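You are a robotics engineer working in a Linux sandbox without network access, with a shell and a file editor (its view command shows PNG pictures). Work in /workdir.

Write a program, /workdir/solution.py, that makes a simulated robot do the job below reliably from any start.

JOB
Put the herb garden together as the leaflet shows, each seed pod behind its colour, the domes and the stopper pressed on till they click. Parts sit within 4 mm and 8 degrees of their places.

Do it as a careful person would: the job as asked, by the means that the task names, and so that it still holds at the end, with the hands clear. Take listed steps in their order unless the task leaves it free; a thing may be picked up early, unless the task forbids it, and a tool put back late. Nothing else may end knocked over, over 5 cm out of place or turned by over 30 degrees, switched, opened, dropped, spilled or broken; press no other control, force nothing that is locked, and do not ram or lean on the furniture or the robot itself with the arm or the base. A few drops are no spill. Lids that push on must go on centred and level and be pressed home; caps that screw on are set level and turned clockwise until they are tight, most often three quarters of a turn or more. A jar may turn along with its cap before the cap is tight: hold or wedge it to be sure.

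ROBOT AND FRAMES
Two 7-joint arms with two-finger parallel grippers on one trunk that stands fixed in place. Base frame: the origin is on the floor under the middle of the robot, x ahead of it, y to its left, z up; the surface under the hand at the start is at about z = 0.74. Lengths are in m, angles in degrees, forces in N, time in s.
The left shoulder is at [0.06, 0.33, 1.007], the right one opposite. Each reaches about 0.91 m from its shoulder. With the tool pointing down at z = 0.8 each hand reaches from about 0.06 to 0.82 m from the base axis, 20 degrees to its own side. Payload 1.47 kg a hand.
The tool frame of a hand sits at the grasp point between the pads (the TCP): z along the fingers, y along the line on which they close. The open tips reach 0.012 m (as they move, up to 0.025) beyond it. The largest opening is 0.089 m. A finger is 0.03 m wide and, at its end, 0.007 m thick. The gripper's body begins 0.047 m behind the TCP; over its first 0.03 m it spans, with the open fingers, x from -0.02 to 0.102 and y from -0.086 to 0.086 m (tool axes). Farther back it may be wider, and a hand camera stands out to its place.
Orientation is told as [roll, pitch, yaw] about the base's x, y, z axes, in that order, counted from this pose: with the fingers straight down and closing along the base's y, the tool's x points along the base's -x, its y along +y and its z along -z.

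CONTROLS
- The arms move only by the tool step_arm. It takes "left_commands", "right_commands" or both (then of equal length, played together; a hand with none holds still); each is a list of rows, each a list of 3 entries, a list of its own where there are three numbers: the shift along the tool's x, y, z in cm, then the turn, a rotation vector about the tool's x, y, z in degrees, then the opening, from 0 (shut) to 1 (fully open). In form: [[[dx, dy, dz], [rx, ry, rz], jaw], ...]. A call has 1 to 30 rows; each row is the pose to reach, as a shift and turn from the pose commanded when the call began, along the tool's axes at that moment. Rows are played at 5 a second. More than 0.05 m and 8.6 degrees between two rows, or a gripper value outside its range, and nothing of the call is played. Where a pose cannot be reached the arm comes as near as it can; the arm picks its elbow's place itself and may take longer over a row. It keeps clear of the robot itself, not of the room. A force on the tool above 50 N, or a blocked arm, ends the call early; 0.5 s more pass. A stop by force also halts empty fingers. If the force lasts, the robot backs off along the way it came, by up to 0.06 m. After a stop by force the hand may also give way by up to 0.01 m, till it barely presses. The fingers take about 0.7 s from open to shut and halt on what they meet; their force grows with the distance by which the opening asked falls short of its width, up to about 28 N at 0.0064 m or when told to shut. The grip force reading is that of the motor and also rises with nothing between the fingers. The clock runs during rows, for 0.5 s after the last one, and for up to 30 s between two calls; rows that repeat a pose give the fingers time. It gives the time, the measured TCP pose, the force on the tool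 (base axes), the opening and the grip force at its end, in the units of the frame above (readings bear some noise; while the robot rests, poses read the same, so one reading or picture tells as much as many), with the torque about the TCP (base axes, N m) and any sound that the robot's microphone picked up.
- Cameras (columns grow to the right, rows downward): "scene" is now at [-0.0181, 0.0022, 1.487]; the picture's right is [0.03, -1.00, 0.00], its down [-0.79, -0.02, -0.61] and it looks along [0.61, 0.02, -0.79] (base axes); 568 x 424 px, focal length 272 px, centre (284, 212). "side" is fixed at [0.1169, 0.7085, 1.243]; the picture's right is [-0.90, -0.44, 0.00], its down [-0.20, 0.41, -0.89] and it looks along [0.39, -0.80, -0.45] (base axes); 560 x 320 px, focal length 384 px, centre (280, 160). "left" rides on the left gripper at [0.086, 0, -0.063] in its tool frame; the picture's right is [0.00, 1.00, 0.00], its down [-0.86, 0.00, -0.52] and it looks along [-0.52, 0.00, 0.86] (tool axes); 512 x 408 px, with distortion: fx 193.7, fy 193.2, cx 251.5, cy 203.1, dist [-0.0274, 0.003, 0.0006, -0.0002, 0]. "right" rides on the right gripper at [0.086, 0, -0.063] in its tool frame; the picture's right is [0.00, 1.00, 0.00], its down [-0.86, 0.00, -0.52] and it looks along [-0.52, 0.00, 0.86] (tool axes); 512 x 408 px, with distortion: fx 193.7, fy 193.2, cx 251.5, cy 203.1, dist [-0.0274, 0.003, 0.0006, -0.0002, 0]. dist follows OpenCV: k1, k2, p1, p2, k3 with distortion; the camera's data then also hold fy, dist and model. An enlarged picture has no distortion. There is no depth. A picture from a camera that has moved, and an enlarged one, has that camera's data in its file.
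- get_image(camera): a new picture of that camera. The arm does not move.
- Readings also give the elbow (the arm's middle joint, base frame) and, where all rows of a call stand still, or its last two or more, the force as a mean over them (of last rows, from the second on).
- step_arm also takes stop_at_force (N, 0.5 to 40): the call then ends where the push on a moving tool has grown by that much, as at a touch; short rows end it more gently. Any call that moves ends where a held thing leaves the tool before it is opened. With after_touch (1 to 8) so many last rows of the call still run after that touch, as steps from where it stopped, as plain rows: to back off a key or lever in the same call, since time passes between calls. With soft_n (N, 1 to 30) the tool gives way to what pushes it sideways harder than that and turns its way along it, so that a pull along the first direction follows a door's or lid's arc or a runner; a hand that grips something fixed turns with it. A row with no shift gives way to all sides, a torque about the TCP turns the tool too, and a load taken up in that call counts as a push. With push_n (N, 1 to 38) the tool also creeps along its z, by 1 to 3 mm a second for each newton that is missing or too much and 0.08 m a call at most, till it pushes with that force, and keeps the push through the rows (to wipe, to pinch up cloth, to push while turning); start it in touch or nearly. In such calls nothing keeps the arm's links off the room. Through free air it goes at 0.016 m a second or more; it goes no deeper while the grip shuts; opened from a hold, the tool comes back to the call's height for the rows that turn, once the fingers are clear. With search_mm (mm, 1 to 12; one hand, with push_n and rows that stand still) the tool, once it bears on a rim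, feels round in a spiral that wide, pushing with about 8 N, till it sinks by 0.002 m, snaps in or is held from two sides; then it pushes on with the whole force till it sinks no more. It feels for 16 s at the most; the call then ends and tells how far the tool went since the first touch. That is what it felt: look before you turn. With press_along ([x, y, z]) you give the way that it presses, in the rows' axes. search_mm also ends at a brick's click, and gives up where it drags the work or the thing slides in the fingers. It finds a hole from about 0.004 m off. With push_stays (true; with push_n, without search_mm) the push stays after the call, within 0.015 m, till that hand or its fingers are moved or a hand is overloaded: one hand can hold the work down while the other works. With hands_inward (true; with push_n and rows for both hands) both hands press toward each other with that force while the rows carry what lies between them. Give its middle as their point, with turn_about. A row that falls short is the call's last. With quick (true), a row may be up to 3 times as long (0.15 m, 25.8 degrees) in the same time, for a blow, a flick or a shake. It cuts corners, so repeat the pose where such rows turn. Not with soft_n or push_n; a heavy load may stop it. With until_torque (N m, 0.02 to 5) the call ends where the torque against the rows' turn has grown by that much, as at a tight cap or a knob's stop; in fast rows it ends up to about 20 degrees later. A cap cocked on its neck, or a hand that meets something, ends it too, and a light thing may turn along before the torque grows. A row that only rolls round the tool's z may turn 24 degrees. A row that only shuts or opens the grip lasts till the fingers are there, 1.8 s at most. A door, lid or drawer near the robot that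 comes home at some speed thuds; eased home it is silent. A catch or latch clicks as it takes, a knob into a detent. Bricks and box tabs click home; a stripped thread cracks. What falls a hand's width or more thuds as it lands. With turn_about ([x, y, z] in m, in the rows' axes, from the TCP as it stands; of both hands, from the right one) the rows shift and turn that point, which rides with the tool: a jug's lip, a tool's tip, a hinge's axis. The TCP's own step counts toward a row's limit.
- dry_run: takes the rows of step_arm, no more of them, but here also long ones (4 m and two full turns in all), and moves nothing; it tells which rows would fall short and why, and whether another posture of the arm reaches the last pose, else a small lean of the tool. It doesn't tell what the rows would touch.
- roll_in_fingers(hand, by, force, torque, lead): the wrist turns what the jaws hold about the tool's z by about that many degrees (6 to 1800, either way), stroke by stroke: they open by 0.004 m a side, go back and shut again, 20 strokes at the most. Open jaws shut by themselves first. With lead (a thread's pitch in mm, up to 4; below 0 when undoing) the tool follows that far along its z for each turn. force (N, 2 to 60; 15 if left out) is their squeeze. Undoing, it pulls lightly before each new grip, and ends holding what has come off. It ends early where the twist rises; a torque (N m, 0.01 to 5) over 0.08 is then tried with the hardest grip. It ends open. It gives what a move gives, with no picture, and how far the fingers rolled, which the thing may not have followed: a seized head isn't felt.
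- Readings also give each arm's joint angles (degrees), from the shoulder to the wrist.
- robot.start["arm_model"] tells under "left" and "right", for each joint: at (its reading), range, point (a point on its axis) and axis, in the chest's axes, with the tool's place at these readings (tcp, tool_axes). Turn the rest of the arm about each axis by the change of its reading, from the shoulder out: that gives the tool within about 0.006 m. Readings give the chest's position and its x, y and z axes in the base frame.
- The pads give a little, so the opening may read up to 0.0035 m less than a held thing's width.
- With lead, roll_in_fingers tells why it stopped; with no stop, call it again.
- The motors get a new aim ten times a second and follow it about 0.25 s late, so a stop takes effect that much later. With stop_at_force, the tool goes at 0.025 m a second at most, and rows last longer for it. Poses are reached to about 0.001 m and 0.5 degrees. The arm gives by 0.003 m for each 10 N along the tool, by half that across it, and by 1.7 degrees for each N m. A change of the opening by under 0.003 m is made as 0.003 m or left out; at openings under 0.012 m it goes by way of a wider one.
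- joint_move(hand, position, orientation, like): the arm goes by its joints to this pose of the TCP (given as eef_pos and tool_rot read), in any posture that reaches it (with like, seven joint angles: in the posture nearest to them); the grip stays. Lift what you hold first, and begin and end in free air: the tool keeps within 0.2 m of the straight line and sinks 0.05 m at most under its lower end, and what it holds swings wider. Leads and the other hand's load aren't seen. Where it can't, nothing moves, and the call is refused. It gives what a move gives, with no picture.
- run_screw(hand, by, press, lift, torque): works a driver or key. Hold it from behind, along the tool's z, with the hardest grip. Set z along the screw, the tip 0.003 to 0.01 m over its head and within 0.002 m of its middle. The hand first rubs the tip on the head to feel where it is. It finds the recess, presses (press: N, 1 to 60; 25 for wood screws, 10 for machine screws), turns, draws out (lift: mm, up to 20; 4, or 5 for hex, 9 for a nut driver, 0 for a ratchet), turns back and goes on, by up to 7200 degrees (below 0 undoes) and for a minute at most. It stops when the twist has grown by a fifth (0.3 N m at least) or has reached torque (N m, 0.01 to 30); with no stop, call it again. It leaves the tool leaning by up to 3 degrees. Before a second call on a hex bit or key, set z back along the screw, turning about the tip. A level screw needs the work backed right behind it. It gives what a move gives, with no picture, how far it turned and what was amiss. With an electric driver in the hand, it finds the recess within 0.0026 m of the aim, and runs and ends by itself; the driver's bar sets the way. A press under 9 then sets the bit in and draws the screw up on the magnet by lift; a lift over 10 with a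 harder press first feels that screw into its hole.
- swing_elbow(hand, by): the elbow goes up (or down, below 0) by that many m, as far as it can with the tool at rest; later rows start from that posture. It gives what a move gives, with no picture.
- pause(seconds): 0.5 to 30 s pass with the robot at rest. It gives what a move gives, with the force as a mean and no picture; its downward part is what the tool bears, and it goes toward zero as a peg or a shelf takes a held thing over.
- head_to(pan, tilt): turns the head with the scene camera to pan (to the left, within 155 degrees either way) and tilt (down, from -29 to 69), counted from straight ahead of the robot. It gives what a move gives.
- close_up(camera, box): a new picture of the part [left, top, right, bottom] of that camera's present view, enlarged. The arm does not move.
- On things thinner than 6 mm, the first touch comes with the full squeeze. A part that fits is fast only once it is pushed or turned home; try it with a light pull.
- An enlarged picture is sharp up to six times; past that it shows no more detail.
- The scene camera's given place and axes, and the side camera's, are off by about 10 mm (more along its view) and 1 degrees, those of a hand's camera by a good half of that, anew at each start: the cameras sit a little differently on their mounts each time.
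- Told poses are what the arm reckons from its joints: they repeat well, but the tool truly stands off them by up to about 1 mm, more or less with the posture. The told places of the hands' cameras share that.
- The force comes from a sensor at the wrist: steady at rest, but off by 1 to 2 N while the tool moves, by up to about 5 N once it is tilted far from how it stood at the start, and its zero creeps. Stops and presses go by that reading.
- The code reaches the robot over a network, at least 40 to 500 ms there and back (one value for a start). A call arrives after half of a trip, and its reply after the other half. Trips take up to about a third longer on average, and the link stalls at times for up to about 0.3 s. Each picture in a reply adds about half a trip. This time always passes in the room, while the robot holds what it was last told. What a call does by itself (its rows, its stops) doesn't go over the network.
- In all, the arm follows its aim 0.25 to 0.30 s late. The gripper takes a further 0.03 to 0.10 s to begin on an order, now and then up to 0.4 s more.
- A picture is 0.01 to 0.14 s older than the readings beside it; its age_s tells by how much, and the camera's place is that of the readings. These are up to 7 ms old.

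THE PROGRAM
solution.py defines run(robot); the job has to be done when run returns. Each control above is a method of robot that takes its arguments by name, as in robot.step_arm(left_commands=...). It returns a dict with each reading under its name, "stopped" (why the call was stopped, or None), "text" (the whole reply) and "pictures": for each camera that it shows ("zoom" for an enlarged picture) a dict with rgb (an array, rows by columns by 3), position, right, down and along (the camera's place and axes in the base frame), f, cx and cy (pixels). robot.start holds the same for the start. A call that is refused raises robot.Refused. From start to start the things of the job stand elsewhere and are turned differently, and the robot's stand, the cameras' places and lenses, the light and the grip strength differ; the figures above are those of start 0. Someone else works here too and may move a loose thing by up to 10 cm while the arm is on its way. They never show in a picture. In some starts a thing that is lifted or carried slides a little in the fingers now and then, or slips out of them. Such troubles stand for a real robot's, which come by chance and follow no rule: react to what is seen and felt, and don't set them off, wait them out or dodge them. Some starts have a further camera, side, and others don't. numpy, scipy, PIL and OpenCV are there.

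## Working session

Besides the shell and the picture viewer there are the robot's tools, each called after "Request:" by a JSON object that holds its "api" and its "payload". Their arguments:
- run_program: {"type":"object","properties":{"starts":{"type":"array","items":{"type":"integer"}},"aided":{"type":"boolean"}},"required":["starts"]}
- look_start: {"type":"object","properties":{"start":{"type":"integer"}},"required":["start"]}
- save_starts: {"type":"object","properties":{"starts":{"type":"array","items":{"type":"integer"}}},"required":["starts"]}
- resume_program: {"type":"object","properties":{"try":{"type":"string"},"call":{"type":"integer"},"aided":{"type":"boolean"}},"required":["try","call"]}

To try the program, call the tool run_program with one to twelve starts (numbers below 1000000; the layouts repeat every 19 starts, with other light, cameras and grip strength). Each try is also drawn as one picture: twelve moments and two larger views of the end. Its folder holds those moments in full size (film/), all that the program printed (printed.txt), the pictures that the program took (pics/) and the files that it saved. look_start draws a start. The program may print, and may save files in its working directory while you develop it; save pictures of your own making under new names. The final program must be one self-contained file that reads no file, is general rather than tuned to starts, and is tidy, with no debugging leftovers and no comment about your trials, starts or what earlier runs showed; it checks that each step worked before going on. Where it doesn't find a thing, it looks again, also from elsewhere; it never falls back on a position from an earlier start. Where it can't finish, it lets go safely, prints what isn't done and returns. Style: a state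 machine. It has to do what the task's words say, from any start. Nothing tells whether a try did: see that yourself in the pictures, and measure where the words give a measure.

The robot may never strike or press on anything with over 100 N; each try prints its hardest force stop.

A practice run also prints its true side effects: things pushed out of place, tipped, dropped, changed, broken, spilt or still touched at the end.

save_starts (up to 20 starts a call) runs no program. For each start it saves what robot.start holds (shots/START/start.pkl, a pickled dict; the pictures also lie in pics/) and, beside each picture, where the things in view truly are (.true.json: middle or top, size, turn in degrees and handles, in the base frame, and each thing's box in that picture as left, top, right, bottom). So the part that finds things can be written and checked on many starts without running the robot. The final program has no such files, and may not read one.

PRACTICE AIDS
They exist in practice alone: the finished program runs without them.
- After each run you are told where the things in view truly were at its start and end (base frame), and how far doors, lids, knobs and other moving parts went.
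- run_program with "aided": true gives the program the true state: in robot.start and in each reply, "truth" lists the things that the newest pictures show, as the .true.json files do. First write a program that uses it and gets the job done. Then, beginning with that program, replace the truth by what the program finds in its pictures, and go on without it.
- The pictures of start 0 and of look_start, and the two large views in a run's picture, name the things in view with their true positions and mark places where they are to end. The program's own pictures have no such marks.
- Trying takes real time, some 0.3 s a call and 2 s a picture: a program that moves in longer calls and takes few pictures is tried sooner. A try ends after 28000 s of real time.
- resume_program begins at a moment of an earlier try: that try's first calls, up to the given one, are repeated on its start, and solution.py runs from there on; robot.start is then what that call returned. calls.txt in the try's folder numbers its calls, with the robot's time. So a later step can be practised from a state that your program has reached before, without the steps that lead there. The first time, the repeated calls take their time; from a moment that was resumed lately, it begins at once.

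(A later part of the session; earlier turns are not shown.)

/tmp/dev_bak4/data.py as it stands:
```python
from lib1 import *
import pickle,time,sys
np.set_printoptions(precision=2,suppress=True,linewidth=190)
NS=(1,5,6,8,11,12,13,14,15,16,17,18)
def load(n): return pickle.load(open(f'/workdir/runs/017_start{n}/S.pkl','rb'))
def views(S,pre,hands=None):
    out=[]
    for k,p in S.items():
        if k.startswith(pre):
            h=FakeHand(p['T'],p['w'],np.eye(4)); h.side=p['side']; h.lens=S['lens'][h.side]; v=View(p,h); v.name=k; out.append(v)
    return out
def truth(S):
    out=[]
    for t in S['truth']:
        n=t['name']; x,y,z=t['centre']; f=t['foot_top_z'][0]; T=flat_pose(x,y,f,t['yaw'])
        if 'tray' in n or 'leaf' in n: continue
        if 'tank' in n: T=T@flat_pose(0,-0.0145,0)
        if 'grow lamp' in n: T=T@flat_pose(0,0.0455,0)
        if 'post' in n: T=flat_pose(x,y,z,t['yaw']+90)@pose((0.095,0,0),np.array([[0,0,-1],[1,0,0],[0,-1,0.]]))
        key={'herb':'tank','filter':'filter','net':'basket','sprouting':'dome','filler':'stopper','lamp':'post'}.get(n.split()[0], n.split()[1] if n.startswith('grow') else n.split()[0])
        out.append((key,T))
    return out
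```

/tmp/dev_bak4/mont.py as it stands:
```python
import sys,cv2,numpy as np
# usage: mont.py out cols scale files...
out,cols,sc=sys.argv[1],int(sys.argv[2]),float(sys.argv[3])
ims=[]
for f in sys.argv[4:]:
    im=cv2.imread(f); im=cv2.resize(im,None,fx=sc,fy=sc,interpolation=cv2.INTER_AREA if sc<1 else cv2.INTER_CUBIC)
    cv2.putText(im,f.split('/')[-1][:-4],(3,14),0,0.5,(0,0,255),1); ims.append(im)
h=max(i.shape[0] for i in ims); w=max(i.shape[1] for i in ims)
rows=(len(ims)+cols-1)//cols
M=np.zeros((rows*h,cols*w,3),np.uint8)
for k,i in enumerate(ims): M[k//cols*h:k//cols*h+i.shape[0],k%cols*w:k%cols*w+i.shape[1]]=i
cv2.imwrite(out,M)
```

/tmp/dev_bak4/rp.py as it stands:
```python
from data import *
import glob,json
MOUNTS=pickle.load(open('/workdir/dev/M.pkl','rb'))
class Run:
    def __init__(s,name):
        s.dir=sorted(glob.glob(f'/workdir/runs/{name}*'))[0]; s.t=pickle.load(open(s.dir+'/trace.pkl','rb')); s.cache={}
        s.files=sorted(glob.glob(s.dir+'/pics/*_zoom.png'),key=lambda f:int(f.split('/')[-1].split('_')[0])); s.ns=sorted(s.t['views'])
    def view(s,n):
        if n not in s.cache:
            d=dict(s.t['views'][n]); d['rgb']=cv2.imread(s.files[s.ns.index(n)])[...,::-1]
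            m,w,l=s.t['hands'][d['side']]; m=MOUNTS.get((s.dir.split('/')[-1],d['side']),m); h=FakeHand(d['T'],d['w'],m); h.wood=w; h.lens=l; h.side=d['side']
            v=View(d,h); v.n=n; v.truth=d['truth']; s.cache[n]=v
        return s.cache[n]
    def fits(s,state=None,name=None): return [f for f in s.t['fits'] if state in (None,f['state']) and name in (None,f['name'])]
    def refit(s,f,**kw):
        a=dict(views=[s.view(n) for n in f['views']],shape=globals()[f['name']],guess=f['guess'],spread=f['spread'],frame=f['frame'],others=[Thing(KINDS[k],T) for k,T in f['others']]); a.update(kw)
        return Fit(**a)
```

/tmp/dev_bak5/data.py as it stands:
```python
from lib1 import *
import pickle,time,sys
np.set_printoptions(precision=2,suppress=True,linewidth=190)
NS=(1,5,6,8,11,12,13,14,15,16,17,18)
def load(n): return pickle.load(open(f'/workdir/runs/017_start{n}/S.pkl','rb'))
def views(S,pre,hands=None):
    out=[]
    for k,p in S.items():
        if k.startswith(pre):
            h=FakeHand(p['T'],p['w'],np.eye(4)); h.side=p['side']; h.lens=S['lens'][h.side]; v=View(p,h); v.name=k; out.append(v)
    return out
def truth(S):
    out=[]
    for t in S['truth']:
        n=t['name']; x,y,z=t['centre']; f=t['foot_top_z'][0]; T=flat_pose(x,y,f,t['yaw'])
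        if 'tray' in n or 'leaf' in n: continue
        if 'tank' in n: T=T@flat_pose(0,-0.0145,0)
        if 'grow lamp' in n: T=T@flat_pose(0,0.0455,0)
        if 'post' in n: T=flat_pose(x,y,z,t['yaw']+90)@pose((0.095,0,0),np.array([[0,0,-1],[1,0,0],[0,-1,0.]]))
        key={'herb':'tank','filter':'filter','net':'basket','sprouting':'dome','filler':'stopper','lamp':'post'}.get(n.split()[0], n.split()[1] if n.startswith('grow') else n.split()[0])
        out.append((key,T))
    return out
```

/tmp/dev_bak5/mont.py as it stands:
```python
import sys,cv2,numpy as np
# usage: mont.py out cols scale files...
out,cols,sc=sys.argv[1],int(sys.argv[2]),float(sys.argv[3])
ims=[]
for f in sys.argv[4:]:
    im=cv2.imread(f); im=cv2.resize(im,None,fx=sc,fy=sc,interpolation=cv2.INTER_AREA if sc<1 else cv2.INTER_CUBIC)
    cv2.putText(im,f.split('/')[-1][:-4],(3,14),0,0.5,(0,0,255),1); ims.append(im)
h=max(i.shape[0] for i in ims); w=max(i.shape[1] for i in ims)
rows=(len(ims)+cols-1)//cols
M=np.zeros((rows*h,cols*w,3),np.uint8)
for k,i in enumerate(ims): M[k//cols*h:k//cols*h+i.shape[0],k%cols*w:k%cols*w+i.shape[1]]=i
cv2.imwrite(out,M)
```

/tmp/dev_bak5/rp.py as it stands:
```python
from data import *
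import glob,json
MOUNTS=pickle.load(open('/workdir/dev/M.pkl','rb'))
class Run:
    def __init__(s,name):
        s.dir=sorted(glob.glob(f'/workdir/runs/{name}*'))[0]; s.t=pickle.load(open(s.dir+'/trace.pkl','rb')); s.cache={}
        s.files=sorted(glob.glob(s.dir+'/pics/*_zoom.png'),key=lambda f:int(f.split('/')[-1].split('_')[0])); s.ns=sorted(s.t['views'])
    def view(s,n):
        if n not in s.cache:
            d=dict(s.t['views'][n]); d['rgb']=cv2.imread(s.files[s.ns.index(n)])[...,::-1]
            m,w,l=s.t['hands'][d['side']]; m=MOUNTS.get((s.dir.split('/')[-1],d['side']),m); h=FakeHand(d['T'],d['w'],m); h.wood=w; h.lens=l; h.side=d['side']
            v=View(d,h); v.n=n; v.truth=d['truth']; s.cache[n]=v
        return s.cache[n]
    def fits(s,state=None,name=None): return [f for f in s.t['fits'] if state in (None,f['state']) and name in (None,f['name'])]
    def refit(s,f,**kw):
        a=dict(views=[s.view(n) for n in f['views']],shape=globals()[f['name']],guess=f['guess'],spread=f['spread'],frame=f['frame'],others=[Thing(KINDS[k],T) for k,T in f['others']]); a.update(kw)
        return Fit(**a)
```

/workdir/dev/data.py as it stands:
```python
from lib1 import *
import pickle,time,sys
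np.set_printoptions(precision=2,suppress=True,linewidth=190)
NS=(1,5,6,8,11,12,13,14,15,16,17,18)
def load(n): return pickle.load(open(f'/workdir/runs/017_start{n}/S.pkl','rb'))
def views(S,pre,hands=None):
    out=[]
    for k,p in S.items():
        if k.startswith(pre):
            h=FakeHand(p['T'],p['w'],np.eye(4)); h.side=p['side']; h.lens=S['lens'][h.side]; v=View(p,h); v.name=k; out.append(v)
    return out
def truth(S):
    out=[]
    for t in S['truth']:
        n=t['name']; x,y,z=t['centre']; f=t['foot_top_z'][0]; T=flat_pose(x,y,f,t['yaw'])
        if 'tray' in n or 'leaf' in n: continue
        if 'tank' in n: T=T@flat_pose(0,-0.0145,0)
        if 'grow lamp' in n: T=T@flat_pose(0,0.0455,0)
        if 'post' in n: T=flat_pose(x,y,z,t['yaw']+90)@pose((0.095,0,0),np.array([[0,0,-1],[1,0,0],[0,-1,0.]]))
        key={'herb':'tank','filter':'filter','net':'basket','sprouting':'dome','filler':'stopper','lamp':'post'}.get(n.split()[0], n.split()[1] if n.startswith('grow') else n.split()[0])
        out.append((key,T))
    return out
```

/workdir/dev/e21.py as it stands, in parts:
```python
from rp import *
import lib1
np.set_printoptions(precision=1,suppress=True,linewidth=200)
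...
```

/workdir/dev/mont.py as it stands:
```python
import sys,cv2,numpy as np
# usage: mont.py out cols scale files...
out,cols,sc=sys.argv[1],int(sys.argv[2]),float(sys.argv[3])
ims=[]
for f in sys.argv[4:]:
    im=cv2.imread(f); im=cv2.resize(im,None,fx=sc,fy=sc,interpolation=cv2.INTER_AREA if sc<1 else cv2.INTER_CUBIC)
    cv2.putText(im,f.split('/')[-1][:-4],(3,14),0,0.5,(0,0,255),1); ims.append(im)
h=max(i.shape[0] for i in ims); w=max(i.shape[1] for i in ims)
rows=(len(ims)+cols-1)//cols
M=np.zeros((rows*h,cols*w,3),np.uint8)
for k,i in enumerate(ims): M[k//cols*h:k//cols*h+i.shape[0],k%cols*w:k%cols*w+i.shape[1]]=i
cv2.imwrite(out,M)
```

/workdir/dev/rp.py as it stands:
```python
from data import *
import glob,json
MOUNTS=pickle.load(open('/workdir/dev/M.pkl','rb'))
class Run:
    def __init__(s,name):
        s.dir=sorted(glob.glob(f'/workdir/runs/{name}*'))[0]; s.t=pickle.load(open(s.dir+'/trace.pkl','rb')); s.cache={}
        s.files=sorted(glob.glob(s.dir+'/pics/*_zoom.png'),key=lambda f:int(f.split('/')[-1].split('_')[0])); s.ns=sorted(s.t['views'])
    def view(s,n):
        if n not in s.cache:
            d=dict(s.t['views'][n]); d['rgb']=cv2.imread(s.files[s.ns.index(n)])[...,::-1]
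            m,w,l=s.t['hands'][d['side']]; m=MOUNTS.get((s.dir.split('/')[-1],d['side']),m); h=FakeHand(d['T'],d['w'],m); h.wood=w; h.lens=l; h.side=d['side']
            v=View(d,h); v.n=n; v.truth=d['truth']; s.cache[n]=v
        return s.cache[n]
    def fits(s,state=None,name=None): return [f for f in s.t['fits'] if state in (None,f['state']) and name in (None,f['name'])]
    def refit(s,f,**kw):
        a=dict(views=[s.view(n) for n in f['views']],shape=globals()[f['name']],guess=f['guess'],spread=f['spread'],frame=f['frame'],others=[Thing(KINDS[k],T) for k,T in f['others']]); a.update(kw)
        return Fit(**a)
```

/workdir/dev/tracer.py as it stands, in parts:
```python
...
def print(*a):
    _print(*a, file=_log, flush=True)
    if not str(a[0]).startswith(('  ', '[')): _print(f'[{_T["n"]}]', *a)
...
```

```bash
cd /workdir/dev; sed -i 's/^import lib1/import lib1,os/' e21.py; python e21.py; sed -n '/== lamp/,$p' ../runs/026_start27/log.txt | cut -c1-160 | head -50; python mont.py /tmp/m.png 3 0.95 ../runs/026_start27/f50[0-9]_*.jpg ../runs/026_start27/f51[0-9]_*.jpg ../runs/026_start27/f52[0-4]_*.jpg
```

```text
023_start10 approach  old [0.1 0.3 1.7] q0.85 round [-2.3  0.2 -1.5] q0.85 roundm [-2.3  0.2 -1.5] q0.85
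023_start18 approach  old [1.1 0.2 1.9] q0.88 round [-1.4  0.1 -1.3] q0.89 roundm [-1.4  0.1 -1.2] q0.89
023_start7 approach  old [-0.2 -0.4 -0. ] q0.85 round [-2.7 -0.3 -3.3] q0.84 roundm [-2.7 -0.3 -3.3] q0.84
025_start14 approach  old [-0.3 -0.2 -1.2] q0.89 round [ 2.  -0.2 -3.8] q0.84 roundm [ 2.  -0.2 -3.8] q0.84
025_start14 grasp  old [ 0.5 -0.1 -0.2] q0.74 round [ 0.9 -0.1 -1.9] q0.74 roundm [ 0.9 -0.1 -1.9] q0.74
025_start7 approach  old [ 0.  -0.5 -0.1] q0.84 round [-2.2 -0.5 -2.9] q0.83 roundm [-2.2 -0.5 -2.9] q0.83
025_start7 grasp  old [-1.  -0.3  0. ] q0.74 round [-2.8 -0.5 -1.1] q0.76 roundm [-2.8 -0.5 -1.1] q0.76
026_start14 approach  old [-1.4 -0.2 -0. ] q0.88 round [-3.9 -0.1 -3.1] q0.88 roundm [-3.9 -0.1 -3.1] q0.88
026_start14 grasp  old [-1.2 -0.2  0.8] q0.73 round [-3.6 -0.2 -0.8] q0.73 roundm [-3.6 -0.2 -0.8] q0.73
026_start25 approach  old [ 0.6 -0.7 -2. ] q0.84 round [-0.6 -0.7 -5.6] q0.82 roundm [-0.6 -0.7 -5.6] q0.82
026_start25 grasp  old [ 0.2 -0.6 -0.9] q0.75 round [-0.5 -0.6 -3. ] q0.76 roundm [-0.5 -0.6 -3. ] q0.76
026_start27 approach  old [ 0.3  0.8 -1.8] q0.92 round [ 1.6  0.8 -5.4] q0.83 roundm [ 1.5  0.8 -5.2] q0.80
026_start27 grasp  old [ 0.3  0.6 -0.6] q0.81 round [ 0.9  0.7 -2.7] q0.77 roundm [ 0.9  0.7 -2.7] q0.77
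026_start31 approach  old [ 0.8 -1.5 -1.2] q0.81 round [-1.5 -1.5 -4.1] q0.77 roundm [-1.5 -1.5 -4.1] q0.77
026_start31 grasp  old [ 0.8 -1.5 -0.1] q0.71 round [-1.3 -1.5 -1.6] q0.71 roundm [-1.3 -1.5 -1.6] q0.71
026_start32 approach  old [-1.2 -0.4  2.2] q0.91 round [-0.5 -0.5 -1.4] q0.86 roundm [-0.5 -0.5 -1.4] q0.86
026_start32 grasp  old [-1.2 -0.5  1. ] q0.82 round [-1.2 -0.5 -1. ] q0.81 roundm [-1.2 -0.5 -1. ] q0.81
026_start34 approach  old [ 0.6 -0.6  0.5] q0.87 round [-1.9 -0.6 -2.6] q0.86 roundm [-1.9 -0.6 -2.6] q0.86
026_start34 grasp  old [ 0.9 -0.5  1.4] q0.80 round [-1.7 -0.5 -0.5] q0.80 roundm [-1.7 -0.5 -0.5] q0.80
old [-0.02, -0.32, 0.07, 0.82] [0.79, 0.56, 1.19, 0.06]
round [-1.19, -0.34, -2.5, 0.81] [1.6, 0.56, 1.46, 0.05]
roundm [-1.2, -0.34, -2.49, 0.81] [1.59, 0.56, 1.44, 0.05]
  == lamp right at [ 561.41 -416.66  761.31] heading 8 lean 0
    509 approach LAMP    q0.81 n202 d[-0.24  0.8  -0.07  0.    0.   -0.09]
    509 approach LAMP    q0.84 n203 d[-0.18  0.81 -0.04 -0.11  0.41  0.12]
    511 grasp    lower False -> -0.1 F[-0.4 -0.1 -0.2]
    512 grasp    LAMP    q0.71 n184 d[ 0.44  0.08  0.29  0.    0.   -0.22]
    512 grasp    LAMP    q0.78 n188 d[ 0.83  0.14  0.74 -0.49  0.44  0.3 ]
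    call 514 width 26.8
    call 517 place heading -8 lean 0 [28. 17.  0. 84. -0. 79. 36.]
    518 align    LAMP    q0.26 n168 d[-2.5   0.8  -4.15 -0.01 -0.02  0.11]
    518 align    LAMP    q0.28 n193 d[ 1.68 -0.34 -1.43 -0.12 -0.46 -0.02]
    518 align    POST    q0.18 n74 d[ 0.57  3.08 -0.02  0.34  0.04  0.06]
lamp: the post is not where it was
[518 795s cpu77] recover
    call 520 place heading -8 lean -0 [28. 17.  0. 83. -0. 80. 35.]
    521 align    LAMP    q0.25 n186 d[-3.46 -0.5  -3.9  -0.07  0.01  0.04]
    521 align    LAMP    q0.28 n187 d[-3.33 -0.57 -4.29 -0.39 -1.2  -0.01]
    521 align    POST    q0.21 n94 d[ 6.25 -1.37 -0.14  0.36 -0.32  0.06]
lamp: the post is not where it was
[521 798s cpu77] recover
[521 798s cpu77] put_aside
    524 put_aside lower True -> 24.0 F[-0.5 -0.2 -1.1]
[526 809s cpu78] survey
    552 survey   LAMP    q0.69 n360 d[ 5.66 -4.99  0.66  0.    0.    0.49]
    552 survey   DECK    q0.23 n719 d[ 0.3   1.67 -0.02  0.    0.   -0.06]
    stock tank[569  37 775]t0 lamp[ 561 -417  761]t0 ['basil', 'chive', 'thyme']
[552 844s cpu84] choose
  == lamp right at [ 561.41 -416.66  761.31] heading -82 lean -0
    557 approach LAMP    q0.75 n219 d[ 6.05 -4.51  0.25  0.    0.    0.45]
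    557 approach LAMP    q0.78 n218 d[ 6.03 -4.4   0.65 -0.6  -0.09  0.45]
    559 grasp    lower False -> -0.5 F[-0.5 -0.3  0.2]
    560 grasp    LAMP    q0.56 n121 d[ 0.03 -0.01  0.8   0.    0.    0.14]
    560 grasp    LAMP    q0.79 n124 d[ 0.21 -0.23 -0.03  0.97  0.16  0.04]
    call 562 width 36.0
    call 565 place heading -92 lean 1 [ 31.  25.   1.  73.  -1.  82. 124.]
    566 align    LAMP    q0.67 n87 d[ 0.71  0.07  0.27 -0.01 -0.03  0.03]
    566 align    LAMP    q0.68 n86 d[ 0.6  -0.12  0.23 -0.   -0.05 -0.05]
    566 align    POST    q0.74 n79 d[ 1.08 -1.4  -0.26  0.41  0.06 -0.06]
    569 align    LAMP    q0.86 n50 d[-0.24 -0.7   0.84 -0.04 -0.   -0.12]
    569 align    LAMP    q0.86 n51 d[-0.45 -0.69  0.65 -0.11 -0.61 -0.15]
    569 align    POST    q0.76 n162 d[ 0.72 -2.46  0.12  0.05 -0.03 -0.03]
    571 align    LAMP    q0.87 n73 d[ 0.38  0.23 -0.23 -0.   -0.   -0.04]
    571 align    LAMP    q0.87 n71 d[ 0.26  0.23 -0.3   0.   -0.67 -0.05]
    571 align    POST    q0.69 n246 d[ 0.8  -2.42 -0.    0.02 -0.04  0.04]
    573 insert   lower True -> 6.8 F[-0.5 -0.1  0.1]
    576 check    LAMP    q0.73 n197 d[ 0.1   2.68 -0.7  -1.53  0.07  0.13]
    576 check    LAMP    q0.74 n196 d[ 0.12  2.86 -0.91 -1.48  0.05  0.14]
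[576 883s cpu87] choose
[576 883s cpu87] finish
The herb garden is put together.
```

View /tmp/m.png

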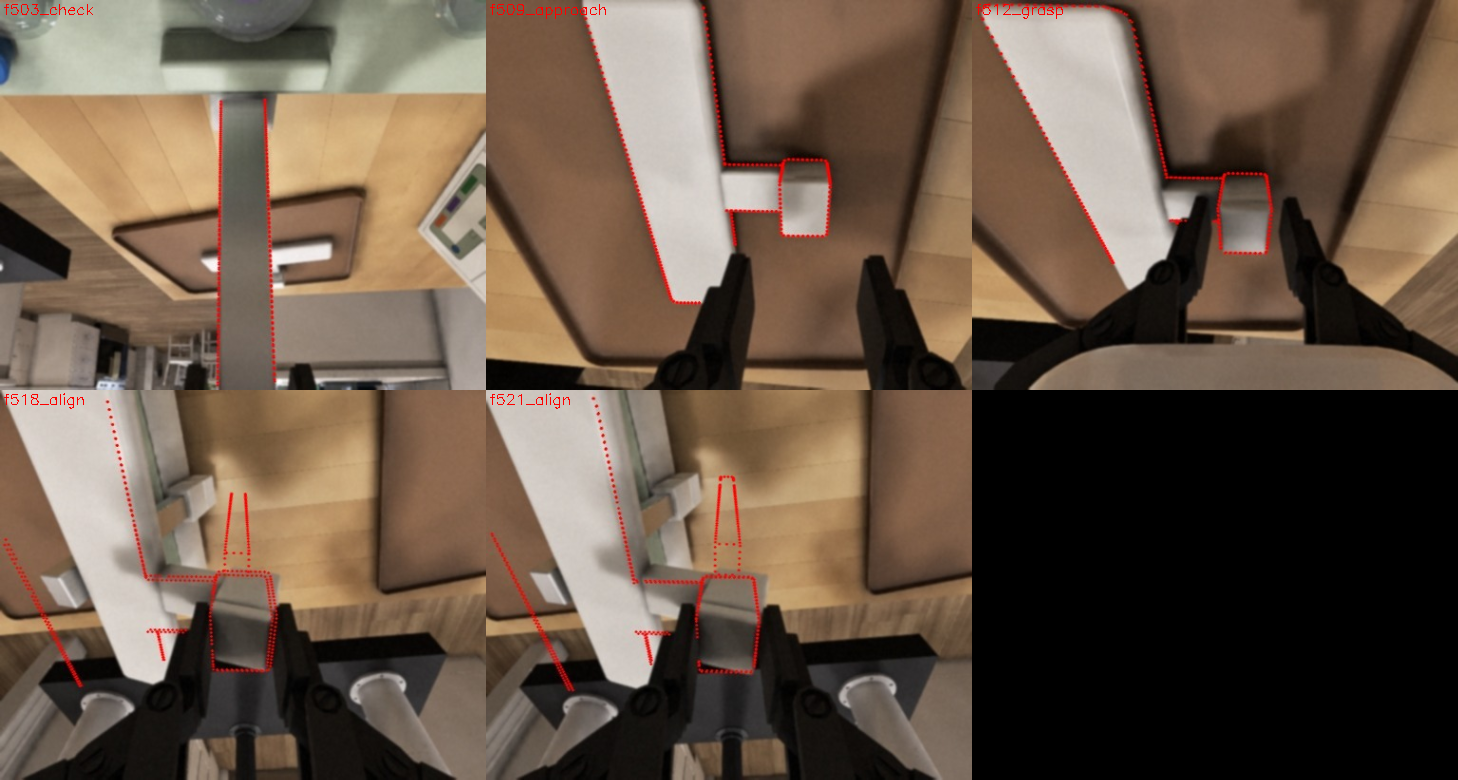

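```bash
cd /workdir/dev; python - <<'E'
from rp import *
for name in ('026_start27','026_start32'):
  R=Run(name); print(name)
  last=None
  for n in R.ns:
    if n<340: continue
    tr={t['name']:t for t in R.t['views'][n]['truth']}
    row=[(k[-4:],tr[k]['centre'],tr[k]['yaw'],tr[k]['tilt']) for k in tr if 'tank' in k or k=='lamp post' or 'grow' in k or k=='lamp']
    if row!=last: print(n,R.t['views'][n]['state'],*row)
    last=row
E
sed -n 510,526p ../runs/026_start27/calls.txt | cut -c1-250
```

```text
026_start27
345 check ('tank', [0.566, -0.005, 0.775], 172.0, 0) ('deck', [0.567, 0.009, 0.818], 172.0, 0) ('post', [0.544, -0.51, 0.752], -82.0, 90) ('lamp', [0.562, -0.416, 0.761], -172.0, 0)
353 check ('tank', [0.566, -0.004, 0.775], 172.0, 0) ('deck', [0.568, 0.009, 0.818], 172.0, 0) ('post', [0.544, -0.51, 0.752], -82.0, 90) ('lamp', [0.562, -0.416, 0.761], -172.0, 0)
366 align ('tank', [0.566, -0.004, 0.775], 172.0, 0) ('deck', [0.568, 0.009, 0.818], 172.0, 0) ('post', [0.558, -0.061, 0.939], 173.0, 3) ('lamp', [0.562, -0.416, 0.761], -172.0, 0)
369 align ('tank', [0.566, -0.004, 0.775], 172.0, 0) ('deck', [0.568, 0.009, 0.818], 172.0, 0) ('post', [0.558, -0.063, 0.905], 172.0, 3) ('lamp', [0.562, -0.416, 0.761], -172.0, 0)
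378 align ('tank', [0.566, -0.004, 0.775], 172.0, 0) ('deck', [0.568, 0.009, 0.818], 172.0, 0) ('post', [0.557, -0.068, 0.94], 171.0, 2) ('lamp', [0.562, -0.416, 0.761], -172.0, 0)
381 align ('tank', [0.566, -0.004, 0.775], 172.0, 0) ('deck', [0.568, 0.009, 0.818], 172.0, 0) ('post', [0.558, -0.068, 0.91], 172.0, 2) ('lamp', [0.562, -0.416, 0.761], -172.0, 0)
383 align ('tank', [0.566, -0.004, 0.775], 172.0, 0) ('deck', [0.568, 0.009, 0.818], 172.0, 0) ('post', [0.558, -0.067, 0.907], 172.0, 4) ('lamp', [0.562, -0.416, 0.761], -172.0, 0)
392 align ('tank', [0.566, -0.004, 0.775], 172.0, 0) ('deck', [0.568, 0.009, 0.818], 172.0, 0) ('post', [0.557, -0.072, 0.94], 172.0, 4) ('lamp', [0.562, -0.416, 0.761], -172.0, 0)
395 align ('tank', [0.566, -0.004, 0.775], 172.0, 0) ('deck', [0.568, 0.009, 0.818], 172.0, 0) ('post', [0.557, -0.072, 0.907], 172.0, 7) ('lamp', [0.562, -0.416, 0.761], -172.0, 0)
397 align ('tank', [0.566, -0.004, 0.775], 172.0, 0) ('deck', [0.568, 0.009, 0.818], 172.0, 0) ('post', [0.557, -0.072, 0.911], 172.0, 7) ('lamp', [0.562, -0.416, 0.761], -172.0, 0)
399 align ('tank', [0.566, -0.004, 0.775], 172.0, 0) ('deck', [0.568, 0.009, 0.818], 172.0, 0) ('post', [0.557, -0.072, 0.915], 172.0, 7) ('lamp', [0.562, -0.416, 0.761], -172.0, 0)
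409 align ('tank', [0.566, -0.004, 0.775], 172.0, 0) ('deck', [0.568, 0.009, 0.818], 172.0, 0) ('post', [0.557, -0.074, 0.94], 172.0, 7) ('lamp', [0.562, -0.416, 0.761], -172.0, 0)
412 align ('tank', [0.566, -0.004, 0.775], 172.0, 0) ('deck', [0.568, 0.009, 0.818], 172.0, 0) ('post', [0.557, -0.075, 0.907], 172.0, 9) ('lamp', [0.562, -0.416, 0.761], -172.0, 0)
414 align ('tank', [0.566, -0.004, 0.775], 172.0, 0) ('deck', [0.568, 0.009, 0.818], 172.0, 0) ('post', [0.557, -0.074, 0.907], 172.0, 9) ('lamp', [0.562, -0.416, 0.761], -172.0, 0)
423 align ('tank', [0.566, -0.004, 0.775], 172.0, 0) ('deck', [0.568, 0.009, 0.818], 172.0, 0) ('post', [0.557, -0.078, 0.938], 172.0, 9) ('lamp', [0.562, -0.416, 0.761], -172.0, 0)
426 align ('tank', [0.566, -0.004, 0.775], 172.0, 0) ('deck', [0.568, 0.009, 0.818], 172.0, 0) ('post', [0.556, -0.078, 0.909], 172.0, 9) ('lamp', [0.562, -0.416, 0.761], -172.0, 0)
428 align ('tank', [0.566, -0.004, 0.775], 172.0, 0) ('deck', [0.568, 0.009, 0.818], 172.0, 0) ('post', [0.556, -0.076, 0.907], 173.0, 11) ('lamp', [0.562, -0.416, 0.761], -172.0, 0)
442 survey ('tank', [0.566, -0.004, 0.775], 172.0, 0) ('deck', [0.568, 0.009, 0.818], 172.0, 0) ('post', [0.621, -0.184, 0.748], -115.0, 90) ('lamp', [0.562, -0.416, 0.761], -172.0, 0)
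491 align ('tank', [0.566, -0.004, 0.775], 172.0, 0) ('deck', [0.568, 0.009, 0.818], 172.0, 0) ('post', [0.557, -0.063, 0.938], -8.0, 0) ('lamp', [0.562, -0.416, 0.761], -172.0, 0)
494 align ('tank', [0.566, -0.004, 0.775], 172.0, 0) ('deck', [0.568, 0.009, 0.818], 172.0, 0) ('post', [0.558, -0.064, 0.908], -8.0, 0) ('lamp', [0.562, -0.416, 0.761], -172.0, 0)
496 align ('tank', [0.566, -0.004, 0.775], 172.0, 0) ('deck', [0.568, 0.009, 0.818], 172.0, 0) ('post', [0.558, -0.065, 0.91], -8.0, 1) ('lamp', [0.562, -0.416, 0.761], -172.0, 0)
503 check ('tank', [0.567, -0.004, 0.775], 172.0, 0) ('deck', [0.568, 0.009, 0.818], 172.0, 0) ('post', [0.558, -0.063, 0.865], -8.0, 0) ('lamp', [0.562, -0.416, 0.761], -172.0, 0)
518 align ('tank', [0.571, 0.049, 0.791], 178.0, 15) ('deck', [0.571, 0.074, 0.828], 178.0, 15) ('post', [0.569, 0.016, 0.893], -1.0, 16) ('lamp', [0.564, -0.025, 0.996], 173.0, 15)
521 align ('tank', [0.571, 0.048, 0.79], 178.0, 15) ('deck', [0.571, 0.073, 0.828], 178.0, 15) ('post', [0.57, 0.014, 0.892], -1.0, 16) ('lamp', [0.566, -0.026, 1.0], 173.0, 15)
529 survey ('tank', [0.571, 0.038, 0.775], 178.0, 0) ('deck', [0.57, 0.051, 0.818], 178.0, 0) ('post', [0.569, -0.022, 0.865], -2.0, 0) ('lamp', [0.568, -0.421, 0.761], -172.0, 0)
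566 align ('tank', [0.571, 0.038, 0.775], 178.0, 0) ('deck', [0.57, 0.051, 0.818], 178.0, 0) ('post', [0.569, -0.022, 0.865], -2.0, 0) ('lamp', [0.569, 0.024, 1.011], 178.0, 1)
569 align ('tank', [0.571, 0.038, 0.775], 178.0, 0) ('deck', [0.57, 0.051, 0.818], 178.0, 0) ('post', [0.569, -0.022, 0.865], -2.0, 0) ('lamp', [0.57, 0.022, 0.981], 178.0, 1)
571 align ('tank', [0.571, 0.038, 0.775], 178.0, 0) ('deck', [0.57, 0.051, 0.818], 178.0, 0) ('post', [0.569, -0.022, 0.865], -2.0, 0) ('lamp', [0.57, 0.021, 0.981], 178.0, 1)
576 check ('tank', [0.571, 0.038, 0.775], 178.0, 0) ('deck', [0.57, 0.051, 0.818], 178.0, 0) ('post', [0.569, -0.021, 0.865], -2.0, 1) ('lamp', [0.57, 0.025, 0.948], 178.0, 2)
026_start32
340 align ('tank', [0.527, -0.051, 0.775], 35.0, 0) ('deck', [0.535, -0.062, 0.818], 35.0, 0) ('post', [0.526, -0.48, 0.752], -88.0, 90) ('lamp', [0.552, -0.388, 0.761], -178.0, 0)
347 check ('tank', [0.529, -0.049, 0.775], 35.0, 0) ('deck', [0.536, -0.061, 0.818], 35.0, 0) ('post', [0.526, -0.48, 0.752], -88.0, 90) ('lamp', [0.552, -0.388, 0.761], -178.0, 0)
361 align ('tank', [0.529, -0.049, 0.775], 35.0, 0) ('deck', [0.536, -0.061, 0.818], 35.0, 0) ('post', [0.495, 0.0, 0.941], 35.0, 0) ('lamp', [0.552, -0.388, 0.761], -178.0, 0)
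364 align ('tank', [0.529, -0.049, 0.775], 35.0, 0) ('deck', [0.536, -0.061, 0.818], 35.0, 0) ('post', [0.494, 0.0, 0.908], 35.0, 0) ('lamp', [0.552, -0.388, 0.761], -178.0, 0)
366 align ('tank', [0.529, -0.049, 0.775], 35.0, 0) ('deck', [0.536, -0.061, 0.818], 35.0, 0) ('post', [0.494, 0.0, 0.907], 35.0, 2) ('lamp', [0.552, -0.388, 0.761], -178.0, 0)
368 align ('tank', [0.529, -0.049, 0.775], 35.0, 0) ('deck', [0.536, -0.061, 0.818], 35.0, 0) ('post', [0.495, -0.001, 0.907], 34.0, 1) ('lamp', [0.552, -0.388, 0.761], -178.0, 0)
377 align ('tank', [0.529, -0.049, 0.775], 35.0, 0) ('deck', [0.536, -0.061, 0.818], 35.0, 0) ('post', [0.492, 0.003, 0.94], 35.0, 2) ('lamp', [0.552, -0.388, 0.761], -178.0, 0)
380 align ('tank', [0.529, -0.049, 0.775], 35.0, 0) ('deck', [0.536, -0.061, 0.818], 35.0, 0) ('post', [0.492, 0.003, 0.908], 35.0, 4) ('lamp', [0.552, -0.388, 0.761], -178.0, 0)
392 align ('tank', [0.528, -0.049, 0.775], 35.0, 0) ('deck', [0.535, -0.06, 0.818], 35.0, 0) ('post', [0.491, 0.003, 0.937], 35.0, 3) ('lamp', [0.552, -0.388, 0.761], -178.0, 0)
395 align ('tank', [0.528, -0.049, 0.775], 35.0, 0) ('deck', [0.535, -0.06, 0.818], 35.0, 0) ('post', [0.491, 0.003, 0.908], 35.0, 3) ('lamp', [0.552, -0.388, 0.761], -178.0, 0)
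397 align ('tank', [0.528, -0.049, 0.775], 35.0, 0) ('deck', [0.535, -0.06, 0.818], 35.0, 0) ('post', [0.491, 0.002, 0.908], 36.0, 3) ('lamp', [0.552, -0.388, 0.761], -178.0, 0)
399 align ('tank', [0.528, -0.049, 0.775], 35.0, 0) ('deck', [0.535, -0.06, 0.818], 35.0, 0) ('post', [0.491, 0.002, 0.907], 35.0, 3) ('lamp', [0.552, -0.388, 0.761], -178.0, 0)
411 align ('tank', [0.528, -0.049, 0.775], 36.0, 0) ('deck', [0.535, -0.061, 0.818], 36.0, 0) ('post', [0.491, 0.002, 0.938], 36.0, 3) ('lamp', [0.552, -0.388, 0.761], -178.0, 0)
414 align ('tank', [0.528, -0.049, 0.775], 36.0, 0) ('deck', [0.535, -0.061, 0.818], 36.0, 0) ('post', [0.49, 0.003, 0.909], 36.0, 3) ('lamp', [0.552, -0.388, 0.761], -178.0, 0)
423 align ('tank', [0.528, -0.049, 0.775], 36.0, 0) ('deck', [0.535, -0.061, 0.818], 36.0, 0) ('post', [0.49, 0.003, 0.939], 36.0, 3) ('lamp', [0.552, -0.388, 0.761], -178.0, 0)
426 align ('tank', [0.528, -0.049, 0.775], 36.0, 0) ('deck', [0.535, -0.061, 0.818], 36.0, 0) ('post', [0.489, 0.003, 0.909], 36.0, 2) ('lamp', [0.552, -0.388, 0.761], -178.0, 0)
428 align ('tank', [0.528, -0.049, 0.775], 36.0, 0) ('deck', [0.535, -0.061, 0.818], 36.0, 0) ('post', [0.491, 0.002, 0.908], 35.0, 2) ('lamp', [0.552, -0.388, 0.761], -178.0, 0)
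430 align ('tank', [0.528, -0.049, 0.775], 36.0, 0) ('deck', [0.535, -0.061, 0.818], 36.0, 0) ('post', [0.491, 0.001, 0.906], 35.0, 4) ('lamp', [0.552, -0.388, 0.761], -178.0, 0)
440 align ('tank', [0.528, -0.049, 0.775], 36.0, 0) ('deck', [0.535, -0.061, 0.818], 36.0, 0) ('post', [0.488, 0.005, 0.94], 35.0, 4) ('lamp', [0.552, -0.388, 0.761], -178.0, 0)
443 align ('tank', [0.528, -0.049, 0.775], 36.0, 0) ('deck', [0.535, -0.061, 0.818], 36.0, 0) ('post', [0.488, 0.007, 0.904], 36.0, 6) ('lamp', [0.552, -0.388, 0.761], -178.0, 0)
461 survey ('tank', [0.503, -0.018, 0.775], 30.0, 0) ('deck', [0.51, -0.029, 0.818], 30.0, 0) ('post', [0.537, -0.481, 0.752], -86.0, 90) ('lamp', [0.552, -0.388, 0.761], -178.0, 0)
504 grasp ('tank', [0.503, -0.018, 0.775], 30.0, 0) ('deck', [0.51, -0.029, 0.818], 30.0, 0) ('post', [0.537, -0.482, 0.752], -86.0, 90) ('lamp', [0.552, -0.388, 0.761], -178.0, 0)
511 align ('tank', [0.503, -0.018, 0.775], 30.0, 0) ('deck', [0.51, -0.029, 0.818], 30.0, 0) ('post', [0.474, 0.035, 0.936], 30.0, 0) ('lamp', [0.552, -0.388, 0.761], -178.0, 0)
514 align ('tank', [0.503, -0.018, 0.775], 30.0, 0) ('deck', [0.51, -0.029, 0.818], 30.0, 0) ('post', [0.473, 0.036, 0.909], 30.0, 0) ('lamp', [0.552, -0.388, 0.761], -178.0, 0)
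516 align ('tank', [0.503, -0.018, 0.775], 30.0, 0) ('deck', [0.51, -0.029, 0.818], 30.0, 0) ('post', [0.473, 0.034, 0.907], 30.0, 1) ('lamp', [0.552, -0.388, 0.761], -178.0, 0)
531 align ('tank', [0.503, -0.018, 0.775], 30.0, 0) ('deck', [0.511, -0.029, 0.818], 29.0, 0) ('post', [0.474, 0.035, 0.937], 30.0, 1) ('lamp', [0.552, -0.388, 0.761], -178.0, 0)
534 align ('tank', [0.503, -0.018, 0.775], 30.0, 0) ('deck', [0.511, -0.029, 0.818], 29.0, 0) ('post', [0.474, 0.035, 0.908], 30.0, 1) ('lamp', [0.552, -0.388, 0.761], -178.0, 0)
536 align ('tank', [0.503, -0.018, 0.775], 30.0, 0) ('deck', [0.511, -0.029, 0.818], 29.0, 0) ('post', [0.474, 0.034, 0.906], 31.0, 1) ('lamp', [0.552, -0.388, 0.761], -178.0, 0)
554 align ('tank', [0.503, -0.019, 0.775], 31.0, 0) ('deck', [0.511, -0.031, 0.818], 30.0, 0) ('post', [0.474, 0.034, 0.937], 31.0, 1) ('lamp', [0.552, -0.388, 0.761], -178.0, 0)
557 align ('tank', [0.503, -0.019, 0.775], 31.0, 0) ('deck', [0.511, -0.031, 0.818], 30.0, 0) ('post', [0.472, 0.033, 0.909], 31.0, 1) ('lamp', [0.552, -0.388, 0.761], -178.0, 0)
559 align ('tank', [0.503, -0.019, 0.775], 31.0, 0) ('deck', [0.511, -0.031, 0.818], 30.0, 0) ('post', [0.473, 0.031, 0.907], 31.0, 1) ('lamp', [0.552, -0.388, 0.761], -178.0, 0)
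569 check ('tank', [0.504, -0.02, 0.775], 31.0, 0) ('deck', [0.511, -0.031, 0.818], 30.0, 0) ('post', [0.473, 0.031, 0.865], 31.0, 0) ('lamp', [0.552, -0.388, 0.761], -178.0, 0)
582 align ('tank', [0.504, -0.02, 0.775], 31.0, 0) ('deck', [0.511, -0.031, 0.818], 30.0, 0) ('post', [0.473, 0.031, 0.865], 31.0, 0) ('lamp', [0.497, -0.008, 1.007], 31.0, 5)
585 align ('tank', [0.504, -0.02, 0.775], 31.0, 0) ('deck', [0.511, -0.031, 0.818], 30.0, 0) ('post', [0.473, 0.031, 0.865], 31.0, 0) ('lamp', [0.496, -0.007, 0.981], 30.0, 1)
590 check ('tank', [0.504, -0.02, 0.775], 31.0, 0) ('deck', [0.511, -0.031, 0.818], 30.0, 0) ('post', [0.474, 0.03, 0.865], 31.0, 1) ('lamp', [0.497, -0.01, 0.948], 31.0, 2)
510 783.3 s step_arm
511 786.6 s step_arm
512 786.8 s close_up
513 788.6 s step_arm
514 789.9 s step_arm
515 791.6 s step_arm
516 793.7 s joint_move
517 795.0 s step_arm
518 795.1 s close_up
519 796.6 s joint_move
520 797.9 s step_arm
521 798.1 s close_up
522 801.8 s joint_move
523 803.9 s step_arm
524 805.5 s step_arm
525 807.6 s step_arm
526 809.3 s step_arm
```

```bash
cd /workdir/runs/026_start32; grep -n " 443 align" -A22 log.txt | cut -c1-200; sed -n 443,462p calls.txt; ls; ls film
```

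```text
413:    443 align    POST    q0.67 n114 d[ 0.    0.42 -3.95 -0.07  0.    0.03]
414:    443 align    POST    q0.65 n111 d[ 0.   -0.15 -0.77  0.03 -2.27  0.04]
415:    443 align    TANK    q0.62 n216 d[-1.25  1.74 -0.02  0.    0.   -0.04]
416-    445 insert   lower True -> 47.0 F[-3.9 -1.9 -1.1]
417-    447 insert   press 5 idle[-3.7 -1.9 -1.2] moved[-0.6  0.7 -6.4] F[-3.9 -2.1  2.2]
418-    448 insert   lower True -> 40.6 F[-3.2 -2.4  0. ]
419-    450 insert   press 5 idle[-3.7 -1.9 -1.2] moved[-0.1  0.4  0. ] F[-3.2 -1.1  2.2]
420-post: the part does not go in
421-[451 869s cpu72] recover
422-post: the place is out of reach with this hold
423-[451 869s cpu72] recover
424-[451 869s cpu72] put_aside
425-    456 put_aside lower True -> 15.1 F[-1.3 -0.3 -0.7]
426-[458 887s cpu72] survey
427-    496 survey   LAMP    q0.66 n472 d[-0.47  0.39  0.64  0.    0.   -0.05]
428-    496 survey   POST    q0.58 n227 d[ 0.3  -0.53  1.21  0.    0.    1.65]
429-    496 survey   DECK    q0.19 n1183 d[-3.65 -0.68  0.37  0.   -0.    0.59]
430-    stock tank[504 -17 775]t0 lamp[ 554 -387  761]t0 post[ 527 -481  751]t90 ['basil', 'chive', 'thyme']
431-[496 954s cpu82] choose
432-  == post right at [ 527.22 -480.72  751.49] heading 2 lean 30
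433-    501 approach POST    q0.78 n163 d[ 6.16 -0.89  0.    0.    0.    1.69]
434-    501 approach POST    q0.90 n154 d[ 0.12 -1.28  2.3   0.13  0.74  1.68]
435-    503 grasp    lower False -> 0.3 F[-1.7  1.1  1.4]
436-    504 grasp    POST    q0.74 n151 d[ 0.03 -0.38  0.    0.    0.   -0.02]
437-    504 grasp    POST    q0.81 n151 d[ 0.02 -0.35  1.61  0.11 -0.4   0.06]
443 850.3 s close_up
444 852.4 s step_arm
445 853.9 s step_arm
446 857.0 s step_arm
447 859.6 s step_arm
448 861.1 s step_arm
449 864.2 s step_arm
450 866.8 s step_arm
451 869.1 s step_arm
452 870.7 s step_arm
453 875.3 s joint_move
454 878.4 s joint_move
455 880.4 s step_arm
456 882.9 s step_arm
457 884.5 s step_arm
458 886.6 s step_arm
459 888.9 s joint_move
460 890.9 s step_arm
461 891.4 s close_up
462 894.5 s joint_move
calls.txt
f023_calibrate.jpg
f050_calibrate.jpg
f068_approach.jpg
f071_grasp.jpg
f077_align.jpg
f080_align.jpg
f082_align.jpg
f089_check.jpg
f097_check.jpg
f100_approach.jpg
f103_grasp.jpg
f110_align.jpg
f113_align.jpg
f115_align.jpg
f122_check.jpg
f125_approach.jpg
f128_grasp.jpg
f134_align.jpg
f137_align.jpg
f142_check.jpg
f145_approach.jpg
f148_grasp.jpg
f154_align.jpg
f157_align.jpg
f162_check.jpg
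f165_approach.jpg
f168_grasp.jpg
f174_align.jpg
f177_align.jpg
f182_check.jpg
f187_approach.jpg
f190_grasp.jpg
f196_align.jpg
f199_align.jpg
f204_check.jpg
f207_approach.jpg
f210_grasp.jpg
f216_align.jpg
f219_align.jpg
f224_check.jpg
f227_approach.jpg
f230_grasp.jpg
f236_align.jpg
f239_align.jpg
f241_align.jpg
f243_align.jpg
f249_check.jpg
f252_approach.jpg
f255_grasp.jpg
f261_align.jpg
f264_align.jpg
f271_check.jpg
f274_approach.jpg
f277_grasp.jpg
f283_align.jpg
f286_align.jpg
f293_check.jpg
f301_check.jpg
f304_approach.jpg
f307_grasp.jpg
f313_align.jpg
f316_align.jpg
f323_check.jpg
f326_approach.jpg
f329_grasp.jpg
f335_align.jpg
f338_align.jpg
f340_align.jpg
f347_check.jpg
f351_approach.jpg
f354_grasp.jpg
f361_align.jpg
f364_align.jpg
f366_align.jpg
f368_align.jpg
f377_align.jpg
f380_align.jpg
f392_align.jpg
f395_align.jpg
f397_align.jpg
f399_align.jpg
f411_align.jpg
f414_align.jpg
f423_align.jpg
f426_align.jpg
f428_align.jpg
f430_align.jpg
f440_align.jpg
f443_align.jpg
f496_survey.jpg
f501_approach.jpg
f504_grasp.jpg
f511_align.jpg
f514_align.jpg
f516_align.jpg
f531_align.jpg
f534_align.jpg
f536_align.jpg
f554_align.jpg
f557_align.jpg
f559_align.jpg
f569_check.jpg
f573_approach.jpg
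f576_grasp.jpg
f582_align.jpg
f585_align.jpg
f590_check.jpg
film
film.png
log.txt
pics
printed.txt
solution.py
trace.pkl
00_0s.png
01_35s.png
02_74s.png
03_109s.png
04_184s.png
05_260s.png
06_404s.png
07_558s.png
08_727s.png
09_852s.png
10_998s.png
11_1151s.png
```

```bash
cd /workdir/dev; cat data.py t_plan.py; grep -n "place heading" ../runs/026_start32/log.txt | tail -8; grep -n "refused" ../runs/026_start32/log.txt; grep -n "no clear way" -B8 -A6 ../runs/026_start25/log.txt | cut -c1-200
```

```text
from lib1 import *
import pickle,time,sys
np.set_printoptions(precision=2,suppress=True,linewidth=190)
NS=(1,5,6,8,11,12,13,14,15,16,17,18)
def load(n): return pickle.load(open(f'/workdir/runs/017_start{n}/S.pkl','rb'))
def views(S,pre,hands=None):
    out=[]
    for k,p in S.items():
        if k.startswith(pre):
            h=FakeHand(p['T'],p['w'],np.eye(4)); h.side=p['side']; h.lens=S['lens'][h.side]; v=View(p,h); v.name=k; out.append(v)
    return out
def truth(S):
    out=[]
    for t in S['truth']:
        n=t['name']; x,y,z=t['centre']; f=t['foot_top_z'][0]; T=flat_pose(x,y,f,t['yaw'])
        if 'tray' in n or 'leaf' in n: continue
        if 'tank' in n: T=T@flat_pose(0,-0.0145,0)
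        if 'grow lamp' in n: T=T@flat_pose(0,0.0455,0)
        if 'post' in n: T=flat_pose(x,y,z,t['yaw']+90)@pose((0.095,0,0),np.array([[0,0,-1],[1,0,0],[0,-1,0.]]))
        key={'herb':'tank','filter':'filter','net':'basket','sprouting':'dome','filler':'stopper','lamp':'post'}.get(n.split()[0], n.split()[1] if n.startswith('grow') else n.split()[0])
        out.append((key,T))
    return out
# offline: plan every step on true layouts
from data import *
class Rb:
    start=pickle.load(open('/workdir/shots/0/start.pkl','rb'))
def hl(T): return '%d/%d'%(bearing(np.cross(UP,T[:3,1])),round(math.degrees(math.asin(T[2,0]))))
def go(n):
    g=Gardener(Rb); sc=g.scene; sc.fixtures=np.load(f'/tmp/fix{n}.npy'); th=[Thing(KINDS[k],T) for k,T in truth(load(n))]
    sc.built={'tank':[t for t in th if t.kind.name=='tank'][0]}; sc.loose=[t for t in th if t.kind.name!='tank']
    def use(h): g.hand=h
    g.use=use; out=[]; t=time.time()
    for s in sc.seats:
        try:
            g.picks=[]; g.choose(); h=g.hand; ter=sc.terrain(g.thing); P=g.thing.pose@g.grip.tool; g.held=inverse(g.grip.tool)
            c0,j0=tool_costs(h,P[None],g.grip.opening,ter,0.07)
            h.pose=raised(P,0.03); h.joints=h.arm.inverse([h.pose])[0][0]; h.opening=g.grip.width
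            g.take_aim(sc.seat_places(s)); c,j=tool_costs(h,g.aim[None],g.grip.opening,ter,s.depth+0.035)
            st,stops=route(h,raised(g.aim,s.depth+0.035),ter,apply(g.held,g.thing.shape.corners)); h.joints=j[0]
            out.append(f'{s.name[:2]}{s.name[-3:]}:{h.side[0]}{hl(g.aim).split("/")[1]}' + (f'({c0[0]:.1f},{c[0]:.1f})' if max(c0[0],c[0])>0.45 else '')+('V' if len(stops)>1 else '')+(f'^{st[2,3]:.2f}' if st[2,3]>1.0 else ''))
        except Setback as e: out.append(f'{s.name}: {e}!!'); break
        g.thing.pose=sc.built['tank'].pose@s.pose; sc.loose.remove(g.thing); sc.built[s.name]=g.thing
    print(n,*out,f'{time.time()-t:.1f}s')
for n in map(int,sys.argv[1:]): go(n)
362:    call 391 place heading 125 lean -64 [ 65.  35.  -3.  84. -52.  98. -52.]
381:    call 410 place heading 126 lean -64 [ 65.  34.  -3.  86. -53.  97. -52.]
392:    call 422 place heading 126 lean -64 [ 65.  34.  -2.  86. -53.  97. -51.]
409:    call 439 place heading 126 lean -66 [ 67.  36.  -4.  84. -53.  99. -52.]
439:    call 510 place heading 120 lean -60 [ 67.  42.  -4.  70. -45. 104. -54.]
457:    call 530 place heading 119 lean -61 [ 67.  43.  -4.  69. -46. 106. -54.]
477:    call 553 place heading 120 lean -62 [ 67.  42.  -4.  71. -48. 105. -54.]
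501:    call 581 place heading 121 lean 1 [ 40.  14.   1.  89.   1.  77. -80.]
342-[367 653s cpu70] press
343-    370 press    lower True -> 4.8 F[-0.7 -0.9  0.9]
344-    call 371 step_arm heard snap stopped None
345-    372 press    press 30 idle[-0.5 -0.2  0. ] moved[ 0.  -0.1 -1.2] F[ 1.  -0.5  2.3]
346-    375 check    STOPPER q0.72 n168 d[2.97 0.51 0.3  0.31 0.3  0.  ]
347-    375 check    STOPPER q0.72 n167 d[3.01 0.55 0.26 0.35 0.21 0.  ]
348-[375 666s cpu70] choose
349-  == post right at [ 510.81 -493.19  750.84] heading -178 lean 45
350:post: there is no clear way for the right hand
351-[375 666s cpu71] recover
352-[375 666s cpu71] choose
353-  == post right at [ 510.81 -493.19  750.84] heading -178 lean 45
354:post: there is no clear way for the right hand
355-[375 666s cpu71] recover
356-[375 666s cpu71] choose
357-  == post right at [ 510.81 -493.19  750.84] heading 2 lean 35
358-    379 approach POST    q0.86 n154 d[-0.05  1.85  0.    0.    0.    0.06]
359-    379 approach POST    q0.85 n164 d[-0.08  1.85 -1.05 -0.04  0.48  0.07]
360-    381 grasp    lower False -> 0.1 F[ 0.  -0.9 -0.4]
```

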